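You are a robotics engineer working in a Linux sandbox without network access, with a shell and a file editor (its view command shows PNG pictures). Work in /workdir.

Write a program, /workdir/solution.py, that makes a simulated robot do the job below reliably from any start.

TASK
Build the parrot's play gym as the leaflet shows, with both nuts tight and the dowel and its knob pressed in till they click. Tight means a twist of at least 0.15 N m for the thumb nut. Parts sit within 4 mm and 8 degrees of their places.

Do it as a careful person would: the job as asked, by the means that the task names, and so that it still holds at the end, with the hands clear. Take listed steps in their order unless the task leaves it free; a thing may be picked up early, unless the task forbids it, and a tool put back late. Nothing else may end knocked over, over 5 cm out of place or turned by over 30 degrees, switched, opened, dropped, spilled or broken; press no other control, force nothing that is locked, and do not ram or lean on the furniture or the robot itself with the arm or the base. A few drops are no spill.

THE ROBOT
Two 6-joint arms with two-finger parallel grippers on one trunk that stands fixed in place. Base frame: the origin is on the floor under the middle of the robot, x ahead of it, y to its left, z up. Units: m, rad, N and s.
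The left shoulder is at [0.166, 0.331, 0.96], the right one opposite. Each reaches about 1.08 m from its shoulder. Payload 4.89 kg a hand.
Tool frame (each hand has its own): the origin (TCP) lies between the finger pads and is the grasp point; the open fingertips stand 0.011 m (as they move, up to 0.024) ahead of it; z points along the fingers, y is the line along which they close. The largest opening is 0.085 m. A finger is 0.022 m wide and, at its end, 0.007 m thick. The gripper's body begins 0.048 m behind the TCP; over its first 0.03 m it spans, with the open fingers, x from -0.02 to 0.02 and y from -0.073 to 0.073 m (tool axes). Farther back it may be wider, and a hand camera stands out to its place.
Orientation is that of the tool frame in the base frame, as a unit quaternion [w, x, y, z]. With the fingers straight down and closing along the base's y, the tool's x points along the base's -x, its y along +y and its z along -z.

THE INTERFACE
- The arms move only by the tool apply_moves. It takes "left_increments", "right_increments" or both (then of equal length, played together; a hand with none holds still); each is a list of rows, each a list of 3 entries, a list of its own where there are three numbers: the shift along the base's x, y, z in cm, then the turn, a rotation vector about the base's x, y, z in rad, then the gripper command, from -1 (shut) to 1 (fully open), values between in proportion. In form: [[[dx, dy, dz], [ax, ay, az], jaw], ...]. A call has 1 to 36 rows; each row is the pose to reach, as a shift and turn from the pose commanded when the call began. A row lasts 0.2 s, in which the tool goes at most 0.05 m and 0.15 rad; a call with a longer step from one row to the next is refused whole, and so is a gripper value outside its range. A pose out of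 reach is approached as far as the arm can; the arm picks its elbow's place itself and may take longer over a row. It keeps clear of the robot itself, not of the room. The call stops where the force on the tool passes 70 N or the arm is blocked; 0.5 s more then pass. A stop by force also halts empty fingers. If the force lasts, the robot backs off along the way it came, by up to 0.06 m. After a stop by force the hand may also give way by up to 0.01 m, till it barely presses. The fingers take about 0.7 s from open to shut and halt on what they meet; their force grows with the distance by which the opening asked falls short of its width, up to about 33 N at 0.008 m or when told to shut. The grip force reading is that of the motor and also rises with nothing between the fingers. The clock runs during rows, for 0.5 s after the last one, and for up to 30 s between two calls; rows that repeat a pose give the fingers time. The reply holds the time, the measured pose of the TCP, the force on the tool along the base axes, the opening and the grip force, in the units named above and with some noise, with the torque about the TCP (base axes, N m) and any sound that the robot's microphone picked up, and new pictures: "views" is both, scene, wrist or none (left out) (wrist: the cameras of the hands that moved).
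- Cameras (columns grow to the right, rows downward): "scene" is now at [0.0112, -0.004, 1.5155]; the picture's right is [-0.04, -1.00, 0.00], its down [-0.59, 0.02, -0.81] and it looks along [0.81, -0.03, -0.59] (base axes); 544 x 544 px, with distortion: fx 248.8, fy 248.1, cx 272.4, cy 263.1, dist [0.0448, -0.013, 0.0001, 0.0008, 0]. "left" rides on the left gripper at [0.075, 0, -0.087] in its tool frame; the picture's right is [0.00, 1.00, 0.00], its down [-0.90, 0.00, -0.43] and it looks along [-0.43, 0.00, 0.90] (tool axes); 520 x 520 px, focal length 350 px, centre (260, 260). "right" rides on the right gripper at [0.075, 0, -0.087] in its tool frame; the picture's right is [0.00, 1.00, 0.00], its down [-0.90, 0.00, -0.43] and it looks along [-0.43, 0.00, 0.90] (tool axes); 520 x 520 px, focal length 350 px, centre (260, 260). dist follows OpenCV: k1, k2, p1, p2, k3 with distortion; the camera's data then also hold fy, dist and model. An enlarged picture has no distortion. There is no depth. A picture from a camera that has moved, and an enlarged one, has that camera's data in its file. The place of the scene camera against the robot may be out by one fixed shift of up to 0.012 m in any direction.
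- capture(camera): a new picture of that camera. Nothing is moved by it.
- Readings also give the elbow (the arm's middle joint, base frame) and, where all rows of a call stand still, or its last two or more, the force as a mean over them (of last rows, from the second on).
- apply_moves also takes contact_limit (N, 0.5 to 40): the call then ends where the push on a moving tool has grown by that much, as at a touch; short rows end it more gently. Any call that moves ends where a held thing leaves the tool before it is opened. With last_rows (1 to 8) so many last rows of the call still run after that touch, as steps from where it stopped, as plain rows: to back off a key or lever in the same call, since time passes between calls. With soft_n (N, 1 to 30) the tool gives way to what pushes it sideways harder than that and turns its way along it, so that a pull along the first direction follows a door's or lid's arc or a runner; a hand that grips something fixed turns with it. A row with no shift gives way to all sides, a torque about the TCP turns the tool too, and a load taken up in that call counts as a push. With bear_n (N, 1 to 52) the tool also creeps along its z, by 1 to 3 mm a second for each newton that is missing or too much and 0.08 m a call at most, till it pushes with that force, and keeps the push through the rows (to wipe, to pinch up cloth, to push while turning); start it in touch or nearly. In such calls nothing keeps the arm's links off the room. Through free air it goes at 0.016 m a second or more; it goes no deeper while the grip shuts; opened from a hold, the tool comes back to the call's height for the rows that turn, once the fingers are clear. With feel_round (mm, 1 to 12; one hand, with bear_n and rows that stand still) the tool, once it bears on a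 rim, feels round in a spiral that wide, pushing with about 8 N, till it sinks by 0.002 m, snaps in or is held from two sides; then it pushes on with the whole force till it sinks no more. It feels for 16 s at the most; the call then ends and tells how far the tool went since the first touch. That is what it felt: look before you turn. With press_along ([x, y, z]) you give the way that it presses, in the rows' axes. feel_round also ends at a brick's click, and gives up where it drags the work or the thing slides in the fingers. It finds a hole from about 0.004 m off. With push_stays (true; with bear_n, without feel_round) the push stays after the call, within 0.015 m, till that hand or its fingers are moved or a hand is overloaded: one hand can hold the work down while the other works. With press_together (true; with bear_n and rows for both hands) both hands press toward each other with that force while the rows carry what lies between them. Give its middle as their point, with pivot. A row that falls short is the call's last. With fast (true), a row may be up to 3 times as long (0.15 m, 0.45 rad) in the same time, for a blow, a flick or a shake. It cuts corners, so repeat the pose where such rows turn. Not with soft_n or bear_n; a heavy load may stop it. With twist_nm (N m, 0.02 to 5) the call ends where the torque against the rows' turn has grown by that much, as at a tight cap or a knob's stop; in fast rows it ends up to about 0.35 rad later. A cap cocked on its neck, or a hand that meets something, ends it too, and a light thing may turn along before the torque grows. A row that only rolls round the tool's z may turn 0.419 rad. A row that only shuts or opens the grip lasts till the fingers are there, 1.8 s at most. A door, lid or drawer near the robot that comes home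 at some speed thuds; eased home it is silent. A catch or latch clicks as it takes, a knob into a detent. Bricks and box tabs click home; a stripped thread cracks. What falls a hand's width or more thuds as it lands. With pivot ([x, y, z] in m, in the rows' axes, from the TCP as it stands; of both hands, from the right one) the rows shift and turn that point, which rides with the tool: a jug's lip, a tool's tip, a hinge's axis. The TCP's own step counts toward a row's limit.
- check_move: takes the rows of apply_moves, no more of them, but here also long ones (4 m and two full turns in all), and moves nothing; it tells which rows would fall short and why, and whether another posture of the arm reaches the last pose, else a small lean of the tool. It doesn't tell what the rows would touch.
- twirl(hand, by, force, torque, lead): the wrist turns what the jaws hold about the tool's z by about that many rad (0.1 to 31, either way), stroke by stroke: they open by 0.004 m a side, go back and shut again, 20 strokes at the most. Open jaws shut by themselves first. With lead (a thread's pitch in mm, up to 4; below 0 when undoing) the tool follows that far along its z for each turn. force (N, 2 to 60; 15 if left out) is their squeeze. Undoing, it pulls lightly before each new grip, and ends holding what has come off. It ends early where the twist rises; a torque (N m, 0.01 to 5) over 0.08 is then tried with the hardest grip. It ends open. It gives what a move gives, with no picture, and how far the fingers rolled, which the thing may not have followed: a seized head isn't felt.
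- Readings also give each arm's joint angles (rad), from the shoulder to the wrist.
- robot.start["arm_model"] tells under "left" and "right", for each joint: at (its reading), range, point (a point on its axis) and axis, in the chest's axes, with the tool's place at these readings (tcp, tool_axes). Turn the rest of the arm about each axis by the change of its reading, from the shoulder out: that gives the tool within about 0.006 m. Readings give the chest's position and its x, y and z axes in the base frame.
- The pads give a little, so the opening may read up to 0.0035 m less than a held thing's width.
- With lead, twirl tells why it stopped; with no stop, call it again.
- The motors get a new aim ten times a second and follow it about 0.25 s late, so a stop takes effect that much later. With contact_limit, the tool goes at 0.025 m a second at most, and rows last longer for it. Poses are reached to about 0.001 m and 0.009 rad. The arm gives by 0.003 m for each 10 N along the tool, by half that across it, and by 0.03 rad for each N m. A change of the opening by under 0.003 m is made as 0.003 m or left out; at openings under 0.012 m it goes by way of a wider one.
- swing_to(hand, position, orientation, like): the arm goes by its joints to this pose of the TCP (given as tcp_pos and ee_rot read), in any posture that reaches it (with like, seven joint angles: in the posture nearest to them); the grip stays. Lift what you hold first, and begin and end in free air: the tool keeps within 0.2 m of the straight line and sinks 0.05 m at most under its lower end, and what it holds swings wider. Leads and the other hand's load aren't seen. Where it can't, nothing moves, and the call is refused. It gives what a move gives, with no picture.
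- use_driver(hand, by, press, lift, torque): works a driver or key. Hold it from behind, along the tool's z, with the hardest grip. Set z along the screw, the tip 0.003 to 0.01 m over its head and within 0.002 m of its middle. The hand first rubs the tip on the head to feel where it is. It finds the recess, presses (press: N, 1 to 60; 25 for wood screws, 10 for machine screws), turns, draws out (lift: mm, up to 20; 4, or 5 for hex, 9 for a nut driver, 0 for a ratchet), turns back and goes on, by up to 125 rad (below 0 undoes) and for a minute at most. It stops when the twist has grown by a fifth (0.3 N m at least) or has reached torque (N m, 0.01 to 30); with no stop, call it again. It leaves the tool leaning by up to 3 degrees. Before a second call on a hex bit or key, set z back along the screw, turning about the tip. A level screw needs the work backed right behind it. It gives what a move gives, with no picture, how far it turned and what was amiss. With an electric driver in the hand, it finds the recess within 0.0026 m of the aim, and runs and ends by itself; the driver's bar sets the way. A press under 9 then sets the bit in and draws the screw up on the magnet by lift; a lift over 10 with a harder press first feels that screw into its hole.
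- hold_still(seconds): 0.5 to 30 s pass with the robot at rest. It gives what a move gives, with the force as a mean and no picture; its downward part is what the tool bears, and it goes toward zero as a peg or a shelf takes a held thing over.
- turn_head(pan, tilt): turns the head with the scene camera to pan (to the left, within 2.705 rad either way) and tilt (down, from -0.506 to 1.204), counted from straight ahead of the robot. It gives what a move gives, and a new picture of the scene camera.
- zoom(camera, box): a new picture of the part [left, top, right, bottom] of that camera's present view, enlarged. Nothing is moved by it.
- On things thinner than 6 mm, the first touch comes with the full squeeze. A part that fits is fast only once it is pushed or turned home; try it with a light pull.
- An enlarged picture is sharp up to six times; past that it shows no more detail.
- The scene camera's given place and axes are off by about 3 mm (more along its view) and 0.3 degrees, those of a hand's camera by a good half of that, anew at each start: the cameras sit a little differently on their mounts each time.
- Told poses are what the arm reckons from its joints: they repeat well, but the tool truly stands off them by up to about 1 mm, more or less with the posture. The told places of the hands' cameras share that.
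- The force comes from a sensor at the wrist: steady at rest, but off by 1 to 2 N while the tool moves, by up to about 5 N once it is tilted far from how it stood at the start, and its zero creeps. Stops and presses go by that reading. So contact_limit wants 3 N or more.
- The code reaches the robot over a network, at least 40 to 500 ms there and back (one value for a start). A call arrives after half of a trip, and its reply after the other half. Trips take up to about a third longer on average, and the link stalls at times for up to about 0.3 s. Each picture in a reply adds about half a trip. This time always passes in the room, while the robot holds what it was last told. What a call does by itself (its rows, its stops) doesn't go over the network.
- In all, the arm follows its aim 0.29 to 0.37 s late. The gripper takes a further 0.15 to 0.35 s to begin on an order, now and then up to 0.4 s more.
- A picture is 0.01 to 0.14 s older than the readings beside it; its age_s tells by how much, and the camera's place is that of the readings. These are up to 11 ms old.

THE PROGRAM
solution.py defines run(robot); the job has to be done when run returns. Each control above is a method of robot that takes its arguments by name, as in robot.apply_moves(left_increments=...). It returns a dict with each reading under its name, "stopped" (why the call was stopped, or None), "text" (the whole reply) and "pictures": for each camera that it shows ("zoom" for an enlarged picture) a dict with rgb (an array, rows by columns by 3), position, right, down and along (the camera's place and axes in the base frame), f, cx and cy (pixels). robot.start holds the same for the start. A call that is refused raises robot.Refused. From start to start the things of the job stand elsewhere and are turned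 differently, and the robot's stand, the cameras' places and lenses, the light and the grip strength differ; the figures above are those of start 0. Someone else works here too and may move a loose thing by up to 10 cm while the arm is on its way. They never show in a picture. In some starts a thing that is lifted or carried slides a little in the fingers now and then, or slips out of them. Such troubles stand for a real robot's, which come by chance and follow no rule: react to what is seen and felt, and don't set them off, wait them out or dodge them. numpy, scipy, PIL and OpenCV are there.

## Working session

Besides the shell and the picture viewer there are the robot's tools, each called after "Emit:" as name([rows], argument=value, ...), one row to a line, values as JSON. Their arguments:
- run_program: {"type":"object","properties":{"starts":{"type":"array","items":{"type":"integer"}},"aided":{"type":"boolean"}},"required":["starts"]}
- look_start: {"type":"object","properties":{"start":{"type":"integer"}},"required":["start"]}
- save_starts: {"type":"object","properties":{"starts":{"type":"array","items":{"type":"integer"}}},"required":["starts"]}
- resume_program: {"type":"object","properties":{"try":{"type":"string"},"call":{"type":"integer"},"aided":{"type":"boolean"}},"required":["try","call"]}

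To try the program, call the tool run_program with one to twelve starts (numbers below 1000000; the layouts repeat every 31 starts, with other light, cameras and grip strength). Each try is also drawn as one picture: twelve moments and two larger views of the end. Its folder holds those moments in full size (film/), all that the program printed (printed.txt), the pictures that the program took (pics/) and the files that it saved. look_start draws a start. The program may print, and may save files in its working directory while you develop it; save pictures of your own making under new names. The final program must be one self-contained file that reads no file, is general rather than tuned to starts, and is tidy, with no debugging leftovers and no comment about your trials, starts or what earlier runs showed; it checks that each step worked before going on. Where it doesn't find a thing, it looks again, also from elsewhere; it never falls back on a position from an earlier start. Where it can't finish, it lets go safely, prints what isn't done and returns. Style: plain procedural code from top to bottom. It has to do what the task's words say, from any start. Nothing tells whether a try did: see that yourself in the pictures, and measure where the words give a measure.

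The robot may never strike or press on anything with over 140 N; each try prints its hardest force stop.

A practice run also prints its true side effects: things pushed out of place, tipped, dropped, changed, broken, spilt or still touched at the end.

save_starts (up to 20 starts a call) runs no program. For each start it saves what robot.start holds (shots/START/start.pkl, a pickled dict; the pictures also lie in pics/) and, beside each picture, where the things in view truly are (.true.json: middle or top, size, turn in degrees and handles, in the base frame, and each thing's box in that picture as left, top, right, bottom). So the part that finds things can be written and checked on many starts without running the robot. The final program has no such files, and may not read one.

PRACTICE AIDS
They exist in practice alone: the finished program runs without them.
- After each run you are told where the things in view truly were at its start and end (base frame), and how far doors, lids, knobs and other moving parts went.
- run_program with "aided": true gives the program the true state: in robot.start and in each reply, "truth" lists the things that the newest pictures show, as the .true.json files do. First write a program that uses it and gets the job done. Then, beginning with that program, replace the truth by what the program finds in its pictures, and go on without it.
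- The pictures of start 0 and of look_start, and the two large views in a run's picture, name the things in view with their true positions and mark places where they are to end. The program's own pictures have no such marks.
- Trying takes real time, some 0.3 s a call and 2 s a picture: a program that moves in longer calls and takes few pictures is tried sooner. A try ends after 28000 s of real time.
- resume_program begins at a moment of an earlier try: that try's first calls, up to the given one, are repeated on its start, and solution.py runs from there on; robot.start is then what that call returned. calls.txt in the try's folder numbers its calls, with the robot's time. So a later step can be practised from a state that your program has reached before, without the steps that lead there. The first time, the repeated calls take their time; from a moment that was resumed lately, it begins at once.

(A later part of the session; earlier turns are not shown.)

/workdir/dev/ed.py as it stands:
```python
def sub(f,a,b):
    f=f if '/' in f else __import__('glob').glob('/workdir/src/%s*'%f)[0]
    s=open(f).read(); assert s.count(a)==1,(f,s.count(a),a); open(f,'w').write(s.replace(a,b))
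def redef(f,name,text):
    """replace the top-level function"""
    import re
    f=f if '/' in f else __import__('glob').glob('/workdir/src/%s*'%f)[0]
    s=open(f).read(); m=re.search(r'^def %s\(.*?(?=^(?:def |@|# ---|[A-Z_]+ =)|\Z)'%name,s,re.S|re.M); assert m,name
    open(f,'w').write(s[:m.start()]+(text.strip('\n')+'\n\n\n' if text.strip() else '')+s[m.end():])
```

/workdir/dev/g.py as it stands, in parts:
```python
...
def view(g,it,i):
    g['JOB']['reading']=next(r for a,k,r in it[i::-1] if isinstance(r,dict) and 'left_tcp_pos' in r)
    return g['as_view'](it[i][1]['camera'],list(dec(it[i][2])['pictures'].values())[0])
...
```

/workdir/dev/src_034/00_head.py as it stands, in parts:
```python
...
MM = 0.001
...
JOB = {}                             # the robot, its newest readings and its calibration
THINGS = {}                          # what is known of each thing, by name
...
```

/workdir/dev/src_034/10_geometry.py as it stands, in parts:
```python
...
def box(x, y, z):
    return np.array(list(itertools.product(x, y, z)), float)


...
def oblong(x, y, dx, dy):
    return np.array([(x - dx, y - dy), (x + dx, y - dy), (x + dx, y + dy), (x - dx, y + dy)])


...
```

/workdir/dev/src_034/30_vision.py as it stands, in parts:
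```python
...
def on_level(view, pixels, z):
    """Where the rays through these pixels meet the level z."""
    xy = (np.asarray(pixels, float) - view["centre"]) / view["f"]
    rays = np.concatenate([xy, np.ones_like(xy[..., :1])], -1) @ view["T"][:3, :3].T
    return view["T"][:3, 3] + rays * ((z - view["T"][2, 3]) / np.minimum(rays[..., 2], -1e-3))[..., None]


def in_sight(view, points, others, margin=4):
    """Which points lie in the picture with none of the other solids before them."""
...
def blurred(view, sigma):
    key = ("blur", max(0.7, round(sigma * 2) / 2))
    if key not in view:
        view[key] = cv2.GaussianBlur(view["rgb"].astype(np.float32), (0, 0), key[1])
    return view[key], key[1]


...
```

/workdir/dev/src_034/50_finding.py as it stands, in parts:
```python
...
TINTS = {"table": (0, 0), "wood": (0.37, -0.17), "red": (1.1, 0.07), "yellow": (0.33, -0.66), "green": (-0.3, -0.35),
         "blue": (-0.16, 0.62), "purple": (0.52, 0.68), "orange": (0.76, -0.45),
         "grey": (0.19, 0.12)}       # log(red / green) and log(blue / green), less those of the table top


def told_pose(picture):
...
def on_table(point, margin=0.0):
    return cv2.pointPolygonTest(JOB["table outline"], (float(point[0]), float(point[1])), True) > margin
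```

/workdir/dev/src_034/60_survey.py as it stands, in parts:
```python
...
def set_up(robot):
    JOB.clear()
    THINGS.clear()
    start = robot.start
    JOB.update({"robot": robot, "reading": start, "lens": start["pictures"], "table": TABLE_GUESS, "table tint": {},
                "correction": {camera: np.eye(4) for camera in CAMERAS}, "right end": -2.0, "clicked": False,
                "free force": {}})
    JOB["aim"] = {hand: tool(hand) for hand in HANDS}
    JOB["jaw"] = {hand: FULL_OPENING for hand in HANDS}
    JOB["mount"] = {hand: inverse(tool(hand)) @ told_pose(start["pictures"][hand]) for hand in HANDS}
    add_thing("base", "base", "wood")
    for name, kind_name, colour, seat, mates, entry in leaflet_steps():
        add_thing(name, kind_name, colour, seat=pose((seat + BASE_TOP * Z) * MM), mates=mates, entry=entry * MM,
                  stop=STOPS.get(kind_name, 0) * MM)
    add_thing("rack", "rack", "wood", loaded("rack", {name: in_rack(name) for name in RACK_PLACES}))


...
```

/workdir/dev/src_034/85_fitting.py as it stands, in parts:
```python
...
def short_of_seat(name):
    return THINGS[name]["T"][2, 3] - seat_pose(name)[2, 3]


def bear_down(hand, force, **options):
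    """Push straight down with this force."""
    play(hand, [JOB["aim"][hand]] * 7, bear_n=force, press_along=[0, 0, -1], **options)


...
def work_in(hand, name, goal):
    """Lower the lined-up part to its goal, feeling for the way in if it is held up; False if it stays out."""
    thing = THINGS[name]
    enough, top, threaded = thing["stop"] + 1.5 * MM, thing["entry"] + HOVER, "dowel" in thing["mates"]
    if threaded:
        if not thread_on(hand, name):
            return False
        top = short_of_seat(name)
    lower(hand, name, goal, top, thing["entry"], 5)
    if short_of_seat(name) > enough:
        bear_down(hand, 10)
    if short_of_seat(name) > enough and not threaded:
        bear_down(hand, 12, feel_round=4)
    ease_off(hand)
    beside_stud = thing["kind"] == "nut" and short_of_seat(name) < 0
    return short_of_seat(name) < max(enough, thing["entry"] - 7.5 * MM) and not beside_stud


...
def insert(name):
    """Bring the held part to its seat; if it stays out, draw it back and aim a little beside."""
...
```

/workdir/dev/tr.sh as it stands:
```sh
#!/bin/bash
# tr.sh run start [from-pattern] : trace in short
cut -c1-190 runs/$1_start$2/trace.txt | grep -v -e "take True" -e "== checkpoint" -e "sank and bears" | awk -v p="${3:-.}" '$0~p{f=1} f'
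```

View /workdir/dev/a.png

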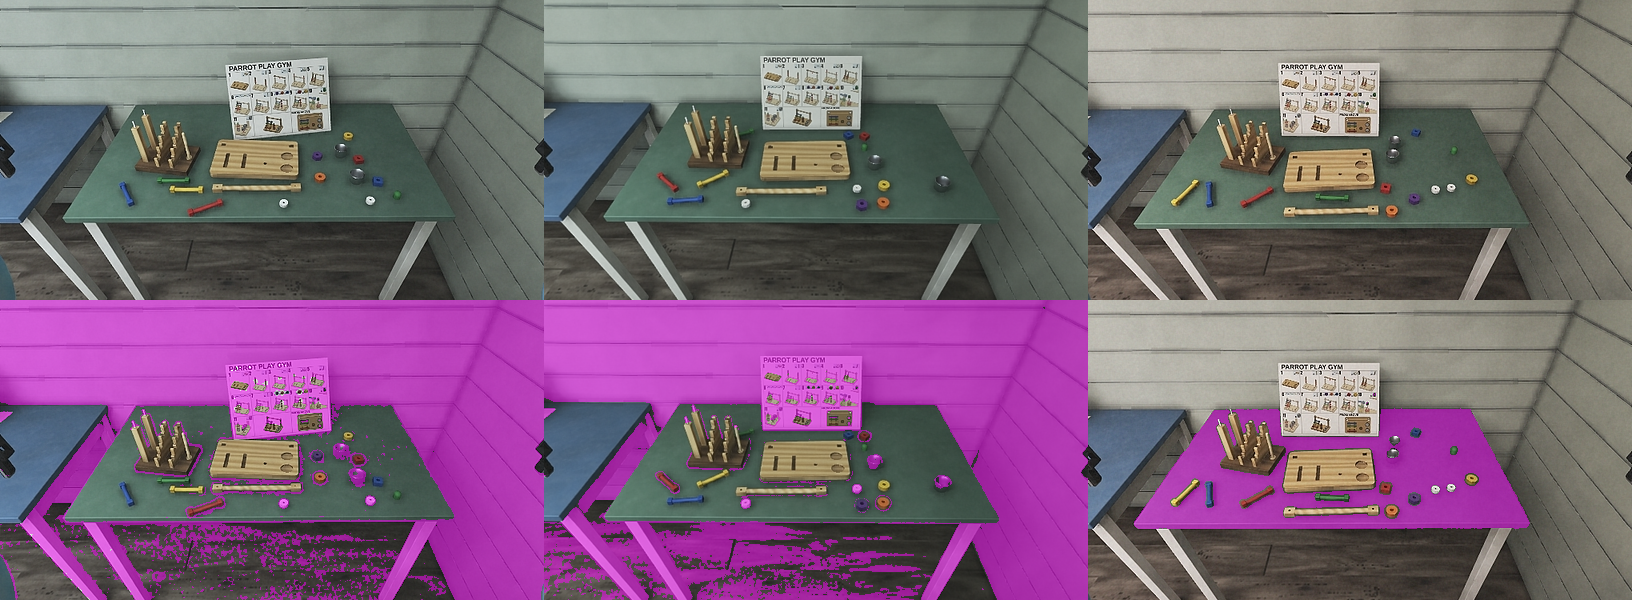

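```bash
cd /workdir; cat > /tmp/e5.py <<'E'
import sys; sys.path.insert(0,'/workdir/dev')
from ed import *
redef('50','tints','''
def learn_table_tint(view, values):
    """Take the commonest colour where the view should show the bare table top as the table's."""
    steps = np.arange(8, len(values) - 8, 8)
    u, v = box(steps, steps, [0])[:, :2].astype(int).T
    spots = on_level(view, np.c_[u, v], JOB["table"])
    things = [(thing["shape"], thing["T"], 0.003) for thing in THINGS.values() if thing["T"] is not None]
    bare = in_sight(view, spots, things) & [on_table(spot, 0.02) for spot in spots] & (values[v, u, 0] < 0.03)
    samples = values[v[bare], u[bare]][::1 + bare.sum() // 600]
    alike = np.linalg.norm(samples[:, None, :2] - samples[:, :2], axis=2) < 0.06
    if len(samples) > (300 if view["camera"] in JOB["table tint"] else 20):
        JOB["table tint"][view["camera"]] = np.median(samples[alike[alike.sum(1).argmax()]], 0)


def tints(view):
    """The index into TINTS of each pixel, and its brightness against the table's."""
    if "tints" not in view:
        logs = np.log(blurred(view, 0.7)[0] + 4)
        values = np.dstack([logs[..., 0] - logs[..., 1], logs[..., 2] - logs[..., 1], logs.max(2)])
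        learn_table_tint(view, values)
        values -= JOB["table tint"].get(view["camera"], TABLE_TINT)
        apart = np.stack([np.hypot(values[..., 0] - a, values[..., 1] - b) for a, b in TINTS.values()])
        view["tints"], view["off tint"] = (apart.argmin(0), values[..., 2]), apart.min(0)
    return view["tints"]
''')
sub('50','''less those of the table top
''','''less those of the table top
TABLE_TINT = (-0.2, -0.13, 4.55)     # these two and log(brightness) for the table top in plain light
''')
sub('60','''                "free force": {}})''','''                "free force": {}, "table outline": oblong(0.83, 0, 0.2, 0.45).astype(np.float32)})''')
E
python /tmp/e5.py; dev/tr.sh 035 105 | sed -n 1,60p | cut -c1-175; ls shots | wc -l
```

```text
[25 66s] cameras True ERR(0.2 -0.4 0.3 t0)
[33 66s]  stock
[33 66s] plan right post left c1.8 t30 a-13 undr s0.643 -> t30 a3 undr s0.770  grip [ -4.   0. 144.] (1s)
[35 108s]  sight right post True d(1.6 -0.9 0.0 | 0.0 0.0 -0.1) ERR(2.4 -1.4 -0.2 t0)
[42 133s]  in hand 0.49 0.40 0.40 0.32 d(-0.0 1.7 0.0 | 0.0 0.0 -0.0) ERR(5.0 -1.0 28.0 t14)
[45 139s]  in hand 0.52 0.47 0.50 0.28 d(-1.8 0.0 -0.0 | -0.0 0.0 0.0) ERR(3.0 -0.6 27.2 t14)
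[48 145s]  in hand 0.57 0.54 0.51 0.27 d(-0.1 0.0 -0.0 | -0.0 0.0 0.0) ERR(4.1 -0.0 26.9 t15)
[51 150s]  in hand 0.55 0.52 0.50 0.41 d(1.7 -0.1 -0.0 | -0.0 0.0 0.0) ERR(6.7 -0.7 27.2 t16)
[54 156s]  in hand 0.58 0.51 0.54 0.38 d(-0.2 -0.2 -0.0 | -0.0 0.0 0.0) ERR(6.3 -1.1 26.6 t16)
[54 156s] MISHAP in line_up the right post cannot be lined up
[59 175s]  stock
[62 189s]  in hand 0.52 0.50 0.52 0.38 d(-20.2 0.9 -25.1 | 0.5 10.9 -0.3) ERR(1.2 -1.1 0.5 t16)
[64 193s]  in hand 0.80 0.74 d(0.0 -0.0 -0.0 | 0.0 -0.0 0.0) ERR(1.1 -0.6 0.7 t5)
[65 196s]  lower short 17.9 dF [0.  0.1 1.5] stopped
[66 198s]  bear 10 {} d(-0.4 0.0 -0.1 | -0.1 -0.3 -0.0) F[-0.9  2.4  9.2] T[-0.21 -0.04 -0.18] o21.9 short 17.9
[67 215s]   text: the left tool went since the first touch: [0.0003, 0.0009, -0.0011]
[67 215s]  bear 12 {'feel_round': 4} d(0.2 0.6 -1.2 | -0.6 -0.0 -0.1) F[-0.6  0.7  7. ] T[-0.54 -0.12 -0.22] o21.9 short 16.7
[72 220s]  in hand 0.62 0.56 0.57 0.30 d(-0.6 0.6 -0.0 | 0.0 -0.0 0.0) ERR(0.5 -0.4 -0.7 t5)
[74 224s]  in hand 0.64 0.61 0.58 0.22 d(0.7 0.0 -0.0 | 0.0 -0.0 0.0) ERR(0.7 -0.3 -0.6 t5)
[75 229s]  lower short 16.5 dF [ 0.7 -0.4  1.3] stopped
[76 231s]  bear 10 {} d(0.1 0.2 -0.1 | -0.0 -0.3 0.1) F[-0.9  2.6  9.9] T[-0.26  0.1  -0.17] o21.9 short 16.5
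[77 248s]   text: the left tool went since the first touch: [0.0006, 0.0005, -0.0011]
[77 248s]  bear 12 {'feel_round': 4} d(0.6 0.5 -1.1 | -0.3 0.1 -0.2) F[-1.   0.4  7.3] T[-0.36 -0.02 -0.13] o21.9 short 15.4
[82 252s]  in hand 0.66 0.58 d(0.2 0.2 0.0 | 0.0 -0.0 0.0) ERR(1.9 -1.0 -1.0 t5)
[84 255s]  in hand 0.65 0.59 0.60 0.35 d(0.2 -0.0 -0.0 | 0.0 0.0 0.0) ERR(2.3 -0.9 -1.4 t6)
[85 260s]  lower short 15.9 dF [-0.1  0.3  0.5] stopped
[86 262s]  bear 10 {} d(0.4 0.2 -0.1 | -0.1 -0.2 0.1) F[-1.2  3.3  9.3] T[-0.31  0.02 -0.21] o21.9 short 15.8
[87 279s]   text: the left tool went since the first touch: [0.0004, 0.0004, -0.0013]
[87 279s]  bear 12 {'feel_round': 4} d(0.2 0.5 -1.4 | -0.2 0.1 0.2) F[-0.8  1.8  7.4] T[-0.36  0.02 -0.16] o21.9 short 14.4
[92 284s]  in hand 0.64 0.58 0.61 0.36 d(0.2 -0.2 -0.0 | -0.0 0.0 0.0) ERR(2.8 -0.7 -2.8 t6)
[94 288s]  in hand 0.71 0.61 d(-0.0 0.0 -0.0 | 0.0 0.0 -0.0) ERR(2.6 -0.9 -2.4 t6)
[95 292s]  lower short 14.3 dF [-0.4 -0.4  1.2] stopped
[96 294s]  bear 10 {} d(-0.4 -0.1 0.0 | 0.0 -0.4 0.0) F[-0.9  2.4  8.9] T[-0.19 -0.05 -0.17] o21.9 short 14.5
[97 311s]   text: the left tool went since the first touch: [-0.0002, 0.0007, -0.0015]
[97 311s]  bear 12 {'feel_round': 4} d(-0.5 0.8 -1.6 | -0.1 -0.0 -0.0) F[-0.3  2.2  7.2] T[-0.21 -0.18 -0.21] o21.9 short 12.9
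[102 316s]  in hand 0.68 0.58 d(-1.1 -0.1 0.0 | 0.1 0.0 -0.0) ERR(1.5 -0.4 -4.6 t5)
[104 318s]  in hand 0.74 0.73 d(-0.5 -0.1 0.0 | 0.0 0.0 0.0) ERR(0.8 -0.7 -4.5 t5)
[105 322s]  lower short 12.9 dF [0.1 0.1 1.9] stopped
[106 324s]  bear 10 {} d(-0.3 0.1 -0.1 | -0.1 -0.0 -0.0) F[-0.1  2.6 10.6] T[-0.2  -0.03 -0.15] o21.9 short 12.8
[107 341s]   text: the left tool went since the first touch: [0.0002, 0.0008, -0.0014]
[107 341s]  bear 12 {'feel_round': 4} d(0.1 0.9 -1.5 | -0.4 0.1 0.1) F[-0.9  2.3  7.2] T[-0.37 -0.04 -0.21] o21.9 short 11.2
[110 345s] MISHAP in insert the right post does not go in
[115 360s]  stock
[115 360s] plan SHIFT right post left c5.4 t49 a-59 over s0.571 -> t49 a-59 over s0.571 STAGE(715.0 -319.3 750.8 y120.0 l90.0) grip [-14.   0. 170.] (0s)
[118 376s]  in hand 0.40 0.34 0.66 d(1.8 1.9 -2.8 | -1.4 -0.7 1.1) ERR(1.7 -3.8 -0.5 t90)
[120 379s]  in hand 0.80 0.77 d(0.1 -0.1 -0.0 | 0.0 0.0 0.0) ERR(1.6 -4.4 -0.3 t88)
[121 382s]  lower short -1.0 dF [ 0.7 -0.4  1.7] stopped
[129 398s]  confirm scene ['(673 -245 751 y120 l90)', '(676 -251 751 y120 l90)'] -> (672 -244 751 y120 l90) 0.88 all ['0.88', '0.88', '0.75', '0.76', '0.77', '0.77'] own 207
[129 398s]  locate right post True (672 -244 751 y120 l90) None ERR(-1.2 1.3 -0.2 t90)
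[129 398s]  stock
[129 398s] plan right post right c3.5 t40 a-60 over s0.506 -> t50 a3 undr s0.698  grip [-18.   0.  66.] (0s)
[131 407s]  sight right post True d(0.7 -0.6 0.0 | 0.0 0.0 0.0) ERR(-0.5 0.6 -0.2 t90)
[138 426s]  in hand 0.85 0.80 d(-0.2 0.2 0.0 | 0.0 -0.0 -0.0) ERR(0.4 1.1 -0.0 t0)
[138 426s]  base True d(-1.0 1.7 0.0 | 0.0 0.0 0.1) ERR(-0.8 0.7 0.3 t0)
[140 429s]  in hand 0.81 0.76 d(-0.1 0.0 0.0 | 0.0 -0.0 -0.0) ERR(-0.6 1.1 -0.2 t0)
[141 433s]  lower short 13.7 dF [0.1 1.  0.6] stopped
[142 435s]  bear 10 {} d(0.1 0.3 -12.2 | 0.0 0.0 0.0) F[-1.3 -2.   2.4] T[0.16 0.28 0.26] o21.9 short 1.5
[143 452s]   text: the right tool went since the first touch: [0.001, -0.006, -0.0003]
[143 452s]  bear 12 {'feel_round': 4} d(0.7 -6.3 -2.5 | 0.1 -1.1 -1.3) F[-2.5 -1.  10.5] T[0.25 0.01 0.17] o21.9 short -0.6
[148 458s]  base True d(3.1 -4.1 0.0 | 0.0 0.0 -1.4) ERR(-1.4 0.5 0.3 t0)
20
```

Emit:
save_starts(starts=[124,125,126,127,128,129,130,131,132,133,134,135,136,137,138,139,140,141,142,143])

```text
shots/124: start.pkl, pics/000_scene.true.json, pics/000_right.true.json, pics/000_left.true.json
shots/125: start.pkl, pics/000_scene.true.json, pics/000_right.true.json, pics/000_left.true.json
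shots/126: start.pkl, pics/000_scene.true.json, pics/000_right.true.json, pics/000_left.true.json
shots/127: start.pkl, pics/000_scene.true.json, pics/000_right.true.json, pics/000_left.true.json
shots/128: start.pkl, pics/000_scene.true.json, pics/000_right.true.json, pics/000_left.true.json
shots/129: start.pkl, pics/000_scene.true.json, pics/000_right.true.json, pics/000_left.true.json
shots/130: start.pkl, pics/000_scene.true.json, pics/000_right.true.json, pics/000_left.true.json
shots/131: start.pkl, pics/000_scene.true.json, pics/000_right.true.json, pics/000_left.true.json
shots/132: start.pkl, pics/000_scene.true.json, pics/000_right.true.json, pics/000_left.true.json
shots/133: start.pkl, pics/000_scene.true.json, pics/000_right.true.json, pics/000_left.true.json
shots/134: start.pkl, pics/000_scene.true.json, pics/000_right.true.json, pics/000_left.true.json
shots/135: start.pkl, pics/000_scene.true.json, pics/000_right.true.json, pics/000_left.true.json
shots/136: start.pkl, pics/000_scene.true.json, pics/000_right.true.json, pics/000_left.true.json
shots/137: start.pkl, pics/000_scene.true.json, pics/000_right.true.json, pics/000_left.true.json
shots/138: start.pkl, pics/000_scene.true.json, pics/000_right.true.json, pics/000_left.true.json
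shots/139: start.pkl, pics/000_scene.true.json, pics/000_right.true.json, pics/000_left.true.json
shots/140: start.pkl, pics/000_scene.true.json, pics/000_right.true.json, pics/000_left.true.json
shots/141: start.pkl, pics/000_scene.true.json, pics/000_right.true.json, pics/000_left.true.json
shots/142: start.pkl, pics/000_scene.true.json, pics/000_right.true.json, pics/000_left.true.json
shots/143: start.pkl, pics/000_scene.true.json, pics/000_right.true.json, pics/000_left.true.json
```

```bash
cd /workdir; cat > /tmp/e6.py <<'E'
import sys; sys.path.insert(0,'/workdir/dev')
from ed import *
sub('85','''    if short_of_seat(name) > enough:
        bear_down(hand, 10)
''','''    before = np.inf
    while enough < short_of_seat(name) < before - 2 * MM:
        before = short_of_seat(name)
        bear_down(hand, 10)
''')
E
python /tmp/e6.py; dev/tr.sh 035 105 "plan left ladder side" | sed -n 1,48p | cut -c1-165 | grep -v -e "text:" -e "bear 10"; grep -h -e " base True" runs/035_start99/trace.txt | cut -c1-100 | awk '{gsub(/[d(]/,"",$5); if ($5*$5+$6*$6>5) print}'
```

```text
[413 1159s] plan left ladder side left c1.1 t20 a-13 undr s0.652 -> t20 a1 undr s0.585  grip [-22.   0.  59.] (1s)
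[415 1164s]  sight left ladder side True d(-0.7 0.2 0.0 | 0.0 0.0 -0.1) ERR(1.0 -0.4 -0.2 t0)
[422 1182s]  in hand 0.87 0.77 d(-0.0 -0.0 0.0 | -0.0 0.0 -0.0) ERR(-0.6 -0.6 9.7 t7)
[422 1182s]  base True d(0.8 0.6 0.0 | 0.0 0.0 -0.0) ERR(0.8 -0.7 0.3 t0)
[424 1185s]  in hand 0.88 0.79 d(-0.6 -0.1 -0.0 | -0.0 0.0 0.0) ERR(-1.1 -0.7 9.3 t7)
[425 1187s]  lower short 16.8 dF [ 0.5 -0.1  1.1] stopped
[427 1195s]  bear 12 {'feel_round': 4} d(0.3 1.9 -5.2 | -0.8 -3.5 -0.0) F[-0.4  1.9  0.3] T[-0.28 -0.05 -0.11] o12.1 short 13.1
[430 1198s]  in hand 0.77 0.73 d(0.0 -0.1 -0.0 | 0.0 -0.0 -0.0) ERR(-1.1 -1.0 9.6 t7)
[432 1201s]  in hand 0.84 0.77 d(-0.1 0.0 -0.0 | -0.0 0.0 0.0) ERR(-1.0 -0.2 8.9 t7)
[433 1204s]  lower short 16.7 dF [-0.2 -0.8  0.6] stopped
[435 1217s]  bear 12 {'feel_round': 4} d(-4.3 -0.2 -7.3 | -0.1 -1.1 -0.0) F[-0.3  1.2  0.4] T[-0.19 -0.03 -0.05] o12.1 short 8.8
[438 1220s]  in hand 0.72 0.71 d(0.7 0.1 0.0 | 0.0 -0.0 -0.0) ERR(-0.5 -0.4 7.7 t3)
[440 1223s]  in hand 0.77 0.83 d(0.0 -0.0 -5.1 | -0.0 -0.0 0.0) ERR(-0.2 -0.2 2.7 t3)
[442 1226s]  in hand 0.90 0.84 d(0.0 0.0 -0.0 | 0.0 -0.0 -0.0) ERR(-0.0 -0.1 2.6 t3)
[443 1228s]  lower short 13.3 dF [-0.5 -0.2  1.4] stopped
[445 1247s]  bear 12 {'feel_round': 4} d(2.7 0.7 -2.0 | 0.3 -0.3 0.1) F[-10.3   6.5   8.7] T[-0.07  0.12 -0.42] o12.1 short 11.3
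[449 1251s]  in hand 0.76 0.66 d(2.4 0.0 0.0 | -0.0 0.0 -0.0) ERR(1.9 -0.8 3.4 t8)
[449 1251s]  base True d(-2.0 -0.1 0.0 | 0.0 0.0 -1.3) ERR(1.1 -0.8 0.3 t0)
[451 1254s]  in hand 0.79 0.73 d(0.1 -0.1 0.0 | -0.0 0.0 0.0) ERR(2.3 -1.0 3.8 t8)
[452 1257s]  lower short 18.9 dF [ 0.2 -0.4 -0.4] stopped
[454 1276s]  bear 12 {'feel_round': 4} d(3.7 -1.1 -4.8 | 2.3 -2.7 0.2) F[-3.6  1.7  4.4] T[-0.26 -0.13  0.17] o12.1 short 7.6
[458 1280s]  in hand 0.73 0.63 d(0.3 0.2 0.0 | 0.0 0.0 -0.0) ERR(2.9 -0.1 3.0 t8)
[458 1280s]  base True d(-0.6 2.1 0.0 | 0.0 0.0 0.1) ERR(0.7 -1.0 0.3 t0)
[460 1283s]  in hand 0.72 0.57 d(0.1 0.1 0.0 | 0.0 0.0 -0.0) ERR(3.0 -0.9 2.8 t7)
[461 1286s]  lower short 19.5 dF [0.  0.3 1.9] stopped
[463 1293s]  bear 12 {'feel_round': 4} d(0.9 3.9 -7.9 | -0.5 2.6 0.6) F[-0.1  1.2 -0.2] T[-0.26 -0.08 -0.07] o12.1 short 10.0
[465 1296s] MISHAP in insert the left ladder side does not go in
[470 1309s]  stock
[473 1320s]  in hand 0.68 0.58 d(-1.2 -0.1 0.0 | 0.0 0.0 -0.0) ERR(0.9 -1.0 6.7 t12)
[475 1323s]  in hand 0.73 0.56 d(-3.0 -0.1 -0.0 | -0.0 0.0 0.0) ERR(-2.6 -0.7 6.6 t11)
[477 1325s]  in hand 0.79 0.73 d(-0.0 0.0 -0.0 | 0.0 0.0 -0.0) ERR(-2.8 -0.7 6.1 t12)
[478 1328s]  lower short 17.7 dF [-0.1  0.3  1.5] stopped
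[480 1347s]  bear 12 {'feel_round': 4} d(1.0 -2.2 -4.7 | 1.4 0.1 -1.1) F[-3.  11.   6.6] T[ 0.54 -0.4   0.47] o12.4 short 12.1
[484 1350s]  in hand 0.65 0.70 d(0.3 0.1 -3.2 | 0.0 -0.0 -0.0) ERR(-2.1 -0.7 1.8 t8)
[484 1350s]  base True d(-1.2 -4.5 0.0 | 0.0 0.0 -0.8) ERR(0.7 -1.2 0.3 t0)
[486 1353s]  in hand 0.79 0.70 d(0.1 -0.0 0.0 | 0.0 -0.0 0.0) ERR(-2.4 -0.4 1.5 t8)
[110 331s] base True 0.7 5.7 0.0 | 0.0 0.0 -1.6) ERR(-2.1 -0.6 0.7 t0)
```

Emit:
save_starts(starts=[144,145,146,147,155,156,157,158,159,160,161,162,163,164,165,166,167,168,169,170])

```text
shots/144: start.pkl, pics/000_scene.true.json, pics/000_right.true.json, pics/000_left.true.json
shots/145: start.pkl, pics/000_scene.true.json, pics/000_right.true.json, pics/000_left.true.json
shots/146: start.pkl, pics/000_scene.true.json, pics/000_right.true.json, pics/000_left.true.json
shots/147: start.pkl, pics/000_scene.true.json, pics/000_right.true.json, pics/000_left.true.json
shots/155: start.pkl, pics/000_scene.true.json, pics/000_right.true.json, pics/000_left.true.json
shots/156: start.pkl, pics/000_scene.true.json, pics/000_right.true.json, pics/000_left.true.json
shots/157: start.pkl, pics/000_scene.true.json, pics/000_right.true.json, pics/000_left.true.json
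shots/158: start.pkl, pics/000_scene.true.json, pics/000_right.true.json, pics/000_left.true.json
shots/159: start.pkl, pics/000_scene.true.json, pics/000_right.true.json, pics/000_left.true.json
shots/160: start.pkl, pics/000_scene.true.json, pics/000_right.true.json, pics/000_left.true.json
shots/161: start.pkl, pics/000_scene.true.json, pics/000_right.true.json, pics/000_left.true.json
shots/162: start.pkl, pics/000_scene.true.json, pics/000_right.true.json, pics/000_left.true.json
shots/163: start.pkl, pics/000_scene.true.json, pics/000_right.true.json, pics/000_left.true.json
shots/164: start.pkl, pics/000_scene.true.json, pics/000_right.true.json, pics/000_left.true.json
shots/165: start.pkl, pics/000_scene.true.json, pics/000_right.true.json, pics/000_left.true.json
shots/166: start.pkl, pics/000_scene.true.json, pics/000_right.true.json, pics/000_left.true.json
shots/167: start.pkl, pics/000_scene.true.json, pics/000_right.true.json, pics/000_left.true.json
shots/168: start.pkl, pics/000_scene.true.json, pics/000_right.true.json, pics/000_left.true.json
shots/169: start.pkl, pics/000_scene.true.json, pics/000_right.true.json, pics/000_left.true.json
shots/170: start.pkl, pics/000_scene.true.json, pics/000_right.true.json, pics/000_left.true.json
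```

```bash
cd /workdir; ls; ls dev; wc -l src/*.py; cat src/50_finding.py
```

```text
dev
pics
runs
shots
solution.py
src
start0
a.png
a.py
b.png
b1.py
b2.py
b3.py
b4.py
b5.py
b6.py
b7.py
build.py
cal1.pkl
calviews.py
cases
cfg.json
col1.py
col2.py
d1.py
d2.py
drop.py
dry.py
dry2.py
e1.py
e2.py
e3.py
e4.py
e5.py
ed.py
endcheck.py
ev_hand.py
ev_survey.py
fing.py
g.py
g1.py
g2.py
geofit.py
geofit2.py
grab.py
head.py
jumps.py
leaf.pkl
lib0.py
m1.png
m1.py
m2.py
mem.py
mont.py
n1.py
n2.py
n2b.py
n3.py
n4.py
n5.py
pic.py
rec.py
replay.py
s1.py
s2.py
s3.py
s4.py
s5.py
s6.py
s7.py
s8.py
seatmap.py
shadow.py
showfail.py
side_cases.pkl
src_016
src_018
src_020
src_022
src_024
src_025
src_026
src_027
src_028
src_031
src_034
stat_in.py
t1.py
t2.py
t_aim.py
t_base.py
t_base2.py
t_base3.py
t_board.py
t_drag.py
t_hand.py
t_lean.py
t_mate.py
t_mate2.py
t_nut.py
t_roll.py
t_route.py
t_sight.py
t_steps.py
t_surv2.py
t_survey.py
t_x.py
tint.py
top.py
tr.sh
trace.py
truth.py
unused.py
wall.py
why.py
x.py
x26.py
    45 src/00_head.py
   174 src/10_geometry.py
    94 src/20_parts.py
    82 src/25_kit.py
   223 src/30_vision.py
   299 src/40_motion.py
   247 src/50_finding.py
   204 src/60_survey.py
   336 src/70_planning.py
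   323 src/75_looking.py
   212 src/80_handling.py
   218 src/85_fitting.py
   153 src/90_job.py
  2610 total
# ---------------------------------------------------------------- taking pictures

TINTS = {"table": (0, 0), "wood": (0.37, -0.17), "red": (1.1, 0.07), "yellow": (0.33, -0.66), "green": (-0.3, -0.35),
         "blue": (-0.16, 0.62), "purple": (0.52, 0.68), "orange": (0.76, -0.45),
         "grey": (0.19, 0.12)}       # log(red / green) and log(blue / green), less those of the table top
TABLE_TINT = (-0.2, -0.13, 4.55)     # these two and log(brightness) for the table top in plain light


def told_pose(picture):
    axes = np.c_[picture["right"], picture["down"], picture["along"]]
    return pose(picture["position"], Rotation.from_matrix(axes).as_rotvec())


def as_view(camera, picture):
    view = dict(camera=camera, rgb=picture["rgb"], f=picture["f"], told=told_pose(picture), before=[],
                centre=np.array([picture["cx"], picture["cy"]]) - 0.5)
    view["T"] = view["told"] @ JOB["correction"][camera]
    if camera in HANDS:
        view["tool"] = view["told"] @ inverse(JOB["mount"][camera])
        pads, body = hand_shapes(in_mm(reading(camera, "opening")), False)
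        view["before"] = [(pads, view["tool"], 1.2 * MM), (body, view["tool"], 1.5 * MM)]
    return view


def lens(camera, T=None):
    """The camera's whole view, without a picture; for a hand's camera, as from the tool pose T."""
    picture = JOB["lens"][camera]
    view = as_view(camera, picture)
    if camera in HANDS:
        T = tool(camera) if T is None else T
        view.update(T=T @ JOB["mount"][camera] @ JOB["correction"][camera],
                    before=[(shape, T, grow) for shape, _, grow in view["before"]])
    return view


def look(camera, points=None, margin=0.012):
    """A picture of these points, enlarged as far as they allow."""
    whole = lens(camera)
    size = whole["rgb"].shape[0]
    if points is None:
        return as_view(camera, call("capture", camera=camera)["pictures"][camera])
    pixels, depth = project(whole, points)
    pad = margin * whole["f"] / np.median(depth)
    low, high = np.clip(pixels.min(0) - pad, 0, size), np.clip(pixels.max(0) + pad, 0, size)
    width = int(np.clip((high - low).max(), size / 5.5, size - 2))
    left, top = np.clip((low + high - width) / 2, 0, size - width).astype(int).tolist()
    return as_view(camera, call("zoom", camera=camera, box=[left, top, left + width, top + width])["pictures"]["zoom"])


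def viewpoint(hand, target, distance, yaw, pitch):
    """The tool pose from which the hand's camera has the target just clear of the fingers."""
    T = pointing((0, 0, 0), yaw, pitch)
    return shifted(T, target - apply(T @ JOB["mount"][hand], distance * unit([0, -0.12, 1])))


def learn_table_tint(view, values):
    """Take the commonest colour where the view should show the bare table top as the table's."""
    steps = np.arange(8, len(values) - 8, 8)
    u, v = box(steps, steps, [0])[:, :2].astype(int).T
    spots = on_level(view, np.c_[u, v], JOB["table"])
    things = [(thing["shape"], thing["T"], 0.003) for thing in THINGS.values() if thing["T"] is not None]
    bare = in_sight(view, spots, things) & [on_table(spot, 0.02) for spot in spots] & (values[v, u, 0] < 0.03)
    samples = values[v[bare], u[bare]][::1 + bare.sum() // 600]
    alike = np.linalg.norm(samples[:, None, :2] - samples[:, :2], axis=2) < 0.06
    if len(samples) > (300 if view["camera"] in JOB["table tint"] else 20):
        JOB["table tint"][view["camera"]] = np.median(samples[alike[alike.sum(1).argmax()]], 0)


def tints(view):
    """The index into TINTS of each pixel, and its brightness against the table's."""
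    if "tints" not in view:
        logs = np.log(blurred(view, 0.7)[0] + 4)
        values = np.dstack([logs[..., 0] - logs[..., 1], logs[..., 2] - logs[..., 1], logs.max(2)])
        learn_table_tint(view, values)
        values -= JOB["table tint"].get(view["camera"], TABLE_TINT)
        apart = np.stack([np.hypot(values[..., 0] - a, values[..., 1] - b) for a, b in TINTS.values()])
        view["tints"], view["off tint"] = (apart.argmin(0), values[..., 2]), apart.min(0)
    return view["tints"]


def painted(view, colour, within=9.0):
    """Which pixels have this colour."""
    index, light = tints(view)
    mask = index == list(TINTS).index("grey" if colour in ("white", "steel") else colour)
    mask &= view["off tint"] < within
    if colour == "white":
        return mask & (light > 0.3)
    return mask & (light > -0.75) if colour == "steel" else mask


def silhouette(view, shape, T):
    mask = np.zeros(view["rgb"].shape[:2], np.uint8)
    for corners in shape["corners"]:
        pixels, depth = project(view, apply(T, corners))
        if depth.min() > 0.02:
            cv2.fillConvexPoly(mask, cv2.convexHull(np.round(pixels).astype(np.int32)), 1)
    return mask > 0


def colour_share(view, thing, T, others):
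    """How much of the thing is in sight at this pose, and how much of that has its colour."""
    points = apply(T, 0.85 * thing["shape"]["skin"] + 0.15 * thing["shape"]["cores"])
    points = points[::1 + len(points) // 300]
    seen = in_sight(view, points, others)
    if not seen.any():
        return 0.0, 0.0
    u, v = np.round(project(view, points[seen])[0]).astype(int).T
    return seen.mean(), painted(view, thing["colour"])[v, u].mean()


# ---------------------------------------------------------------- finding things

def resting(thing, upright_only=False):
    """The ways in which the thing can lie on a level at the origin, with the turn that repeats each."""
    rests = []
    for T, period in KINDS[thing["kind"]]["rests"][:1 if upright_only else None]:
        cloud = apply(T, thing["shape"]["cloud"])
        rests.append((shifted(T, [*-(cloud.min(0) + cloud.max(0))[:2] / 2, -cloud[:, 2].min()]), period))
    return rests


def from_cup_holes(points):
    """How far these places lie from the middle of the nearer hole for a cup."""
    on_base = apply(inverse(THINGS["base"]["T"]), points)
    return np.linalg.norm(on_base[..., None, :2] - np.array(CUP_HOLES) * MM, axis=-1).min(-1)


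def level_under(points, small=True):
    """The height of the table or of the board on it at these places; for a small part, also of a hole for a cup."""
    level = np.full(np.shape(points)[:-1], JOB["table"])
    for board in map(THINGS.get, BOARDS):
        if board["T"] is not None:
            high = shapes()[board["kind"]]["high"]
            over = (np.abs(apply(inverse(board["T"]), points)[..., :2]) < high[:2]).all(-1)
            sunk = small and board["kind"] == "base" and from_cup_holes(points) < 0.015
            level = np.where(over, JOB["table"] + high[2] - sunk * CUP_DEPTH * MM, level)
    return level


def level_moves(thing, T):
    """The moves on a level that change how the thing looks."""
    return MOVES[:2] if len(KINDS[thing["kind"]]["turns"]) == ROUND and abs(T[2, 2]) > 0.996 else FLAT_MOVES


def likeness(name, T, view, moves=None, trust=None):
    """Fit the thing from this pose; returns the pose and how well the picture bears it out (0 to 1)."""
    thing, others = THINGS[name], solids([name])
    others = [solid for solid in others if solid[0]["size"] > 0.06
              or np.linalg.norm(apply(solid[1], solid[0]["middle"]) - apply(T, thing["shape"]["middle"])) > 0.012]
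    moves = level_moves(thing, T) if moves is None else moves
    T, share, count = refine(thing["shape"], T, [view], moves, others, trust)
    in_view, coloured = colour_share(view, thing, T, others)
    in_view = max(in_view, count / 400)
    if count < 15 or in_view < 0.2:
        return T, 0.0
    return T, share * min(1.0, coloured / KINDS[thing["kind"]]["tinted"]) * min(1.0, 0.6 + in_view)


def fit_near(name, T, view):
    """The likeliest pose on the level within a few millimetres of T, the nearer the likelier, and its likeness."""
    shape, moves = THINGS[name]["shape"], level_moves(THINGS[name], T)
    starts = [T] + search(shape, [T], view, moves, (0.006, 0.006, 0.003), MM, solids([name]))
    fits = [likeness(name, start, view) for start in starts]
    return max(fits, key=lambda fit: fit[1] - 12 * farthest(shape, fit[0], T))


def patches(view, name):
    """The largest patches of pixels that have the thing's colour and that nothing else accounts for."""
    thing = THINGS[name]
    mask = painted(view, thing["colour"])
    for other_name, known in THINGS.items():
        alike = known["colour"] == thing["colour"] or known["kind"] in ("leaflet", "cup", "nut")
        if other_name != name and known["T"] is not None and alike:
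            covered = cv2.dilate(silhouette(view, known["shape"], known["T"]).astype(np.uint8), np.ones((7, 7))) > 0
            if thing["last"] is not None and other_name in BOARDS:
                covered &= ~view.get("changed", covered)
            mask = mask & ~covered
    mask = cv2.morphologyEx(mask.astype(np.uint8), cv2.MORPH_OPEN, np.ones((3, 3)))
    _, labels, stats, _ = cv2.connectedComponentsWithStats(cv2.morphologyEx(mask, cv2.MORPH_CLOSE, np.ones((5, 5))))
    return [np.argwhere(labels == label)[:, ::-1] for label in 1 + np.argsort(-stats[1:, 4])[:8]]


def find_in(view, name):
    """Search the whole view for a thing; returns the likeliest pose and its likeness for each patch and way to rest."""
    thing, others, found = THINGS[name], solids([name]), []
    shape = thing["shape"]
    for pixels in patches(view, name):
        level = level_under(on_level(view, pixels.mean(0), JOB["table"] + 0.025), shape["size"] < SMALL)
        for rest, period in resting(thing, thing["last"] is None):
            spots = on_level(view, pixels, level + apply(rest, shape["middle"])[2])
            middle = (spots.min(0) + spots.max(0)) / 2
            scale = view["f"] / project(view, middle)[1]
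            if not on_table(middle) or len(pixels) < 0.12 * KINDS[thing["kind"]]["area"] * (scale * MM) ** 2:
                continue
            extent = np.ptp(spots, axis=0)[:2] / 2
            spans = np.minimum(np.abs(extent.max() - shape["size"]) + 0.15 * shape["size"] + 0.008, 0.2) * np.ones(2)
            step = float(np.clip(shape["size"] / 25, 1.5 * MM, 4 * MM))
            yaws = np.arange(0, period, np.degrees(2 * step / shape["size"])) if period else [0]
            guesses = [pose([*middle[:2], level]) @ spin(Z, yaw) @ rest for yaw in yaws]
            rough = [refine(shape, T, [view], FLAT_MOVES, others, reaches=(2 * step / MM, step / MM))[0]
                     for T in search(shape, guesses, view, MOVES[:2], spans, step, others)]
            found.append(likeliest([likeness(name, T, view) for T in rough]))
    return found


def fit_leaning(view, name, near):
    """The likeliest pose, within some centimetres of a point, of a large part that may lean; and its likeness."""
    shape, others, moves = THINGS[name]["shape"], solids([name]), MOVES[[0, 1, 3, 4, 5]]
    blunt, sharp = [stray_edges(view, others, near, slack) for slack in (2.5 * MM, MM)]
    wide = grid_of(shape, MOVES[:2], (0.06, 0.06), 0.005)[0]
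    close = grid_of(shape, moves, (0.006, 0.006, 0.012, 0.012, 0.012), 0.003)[0]
    floor = level_under(near, False)

    def grounded(T):
        middle = apply(T, shape["middle"])
        height = floor + middle[2] - apply(T, shape["cloud"])[:, 2].min()
        return shifted(T, on_level(view, project(view, middle)[0], height) - middle)

    guesses = [grounded(pose(near, turn) @ pose(-shape["middle"])) for turn in Rotation.random(3000, 0).as_rotvec()]
    rough = sorted((evidence(shape, T, view, blunt, (), MOVES[:2], wide) for T in guesses), key=lambda fit: -fit[1])
    fine = [grounded(evidence(shape, T, view, sharp, others, moves, close)[0]) for T, _ in rough[:30]]
    fits = [likeness(name, refine(shape, T, [view], moves, others, reaches=(4, 2.5))[0], view, moves) for T in fine]
    return max(fits, key=lambda fit: evidence(shape, fit[0], view, sharp, others)[1])


def find_leaning(view, name):
    """Search the largest patches of the view for a part that may lean any way."""
    spots = [(on_level(view, pixels.mean(0), JOB["table"] + 0.025), len(pixels)) for pixels in patches(view, name)[:4]]
    return [fit_leaning(view, name, spot) for spot, count in spots
            if on_table(spot) and count * (project(view, spot)[1] / view["f"]) ** 2 > 500 * MM ** 2]


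def own_outline(name, T, view):
    """How much of the part's outline at this pose lies on edges that nothing else accounts for, less what doesn't."""
    shape, others = THINGS[name]["shape"], solids([name])
    return evidence(shape, T, view, stray_edges(view, others, apply(T, shape["middle"]), MM), others)[1]


def likeliest(fits):
    """The best of some (pose, likeness) pairs."""
    return max(fits, key=lambda fit: fit[1], default=(None, 0.0))


def on_table(point, margin=0.0):
    return cv2.pointPolygonTest(JOB["table outline"], (float(point[0]), float(point[1])), True) > margin
```

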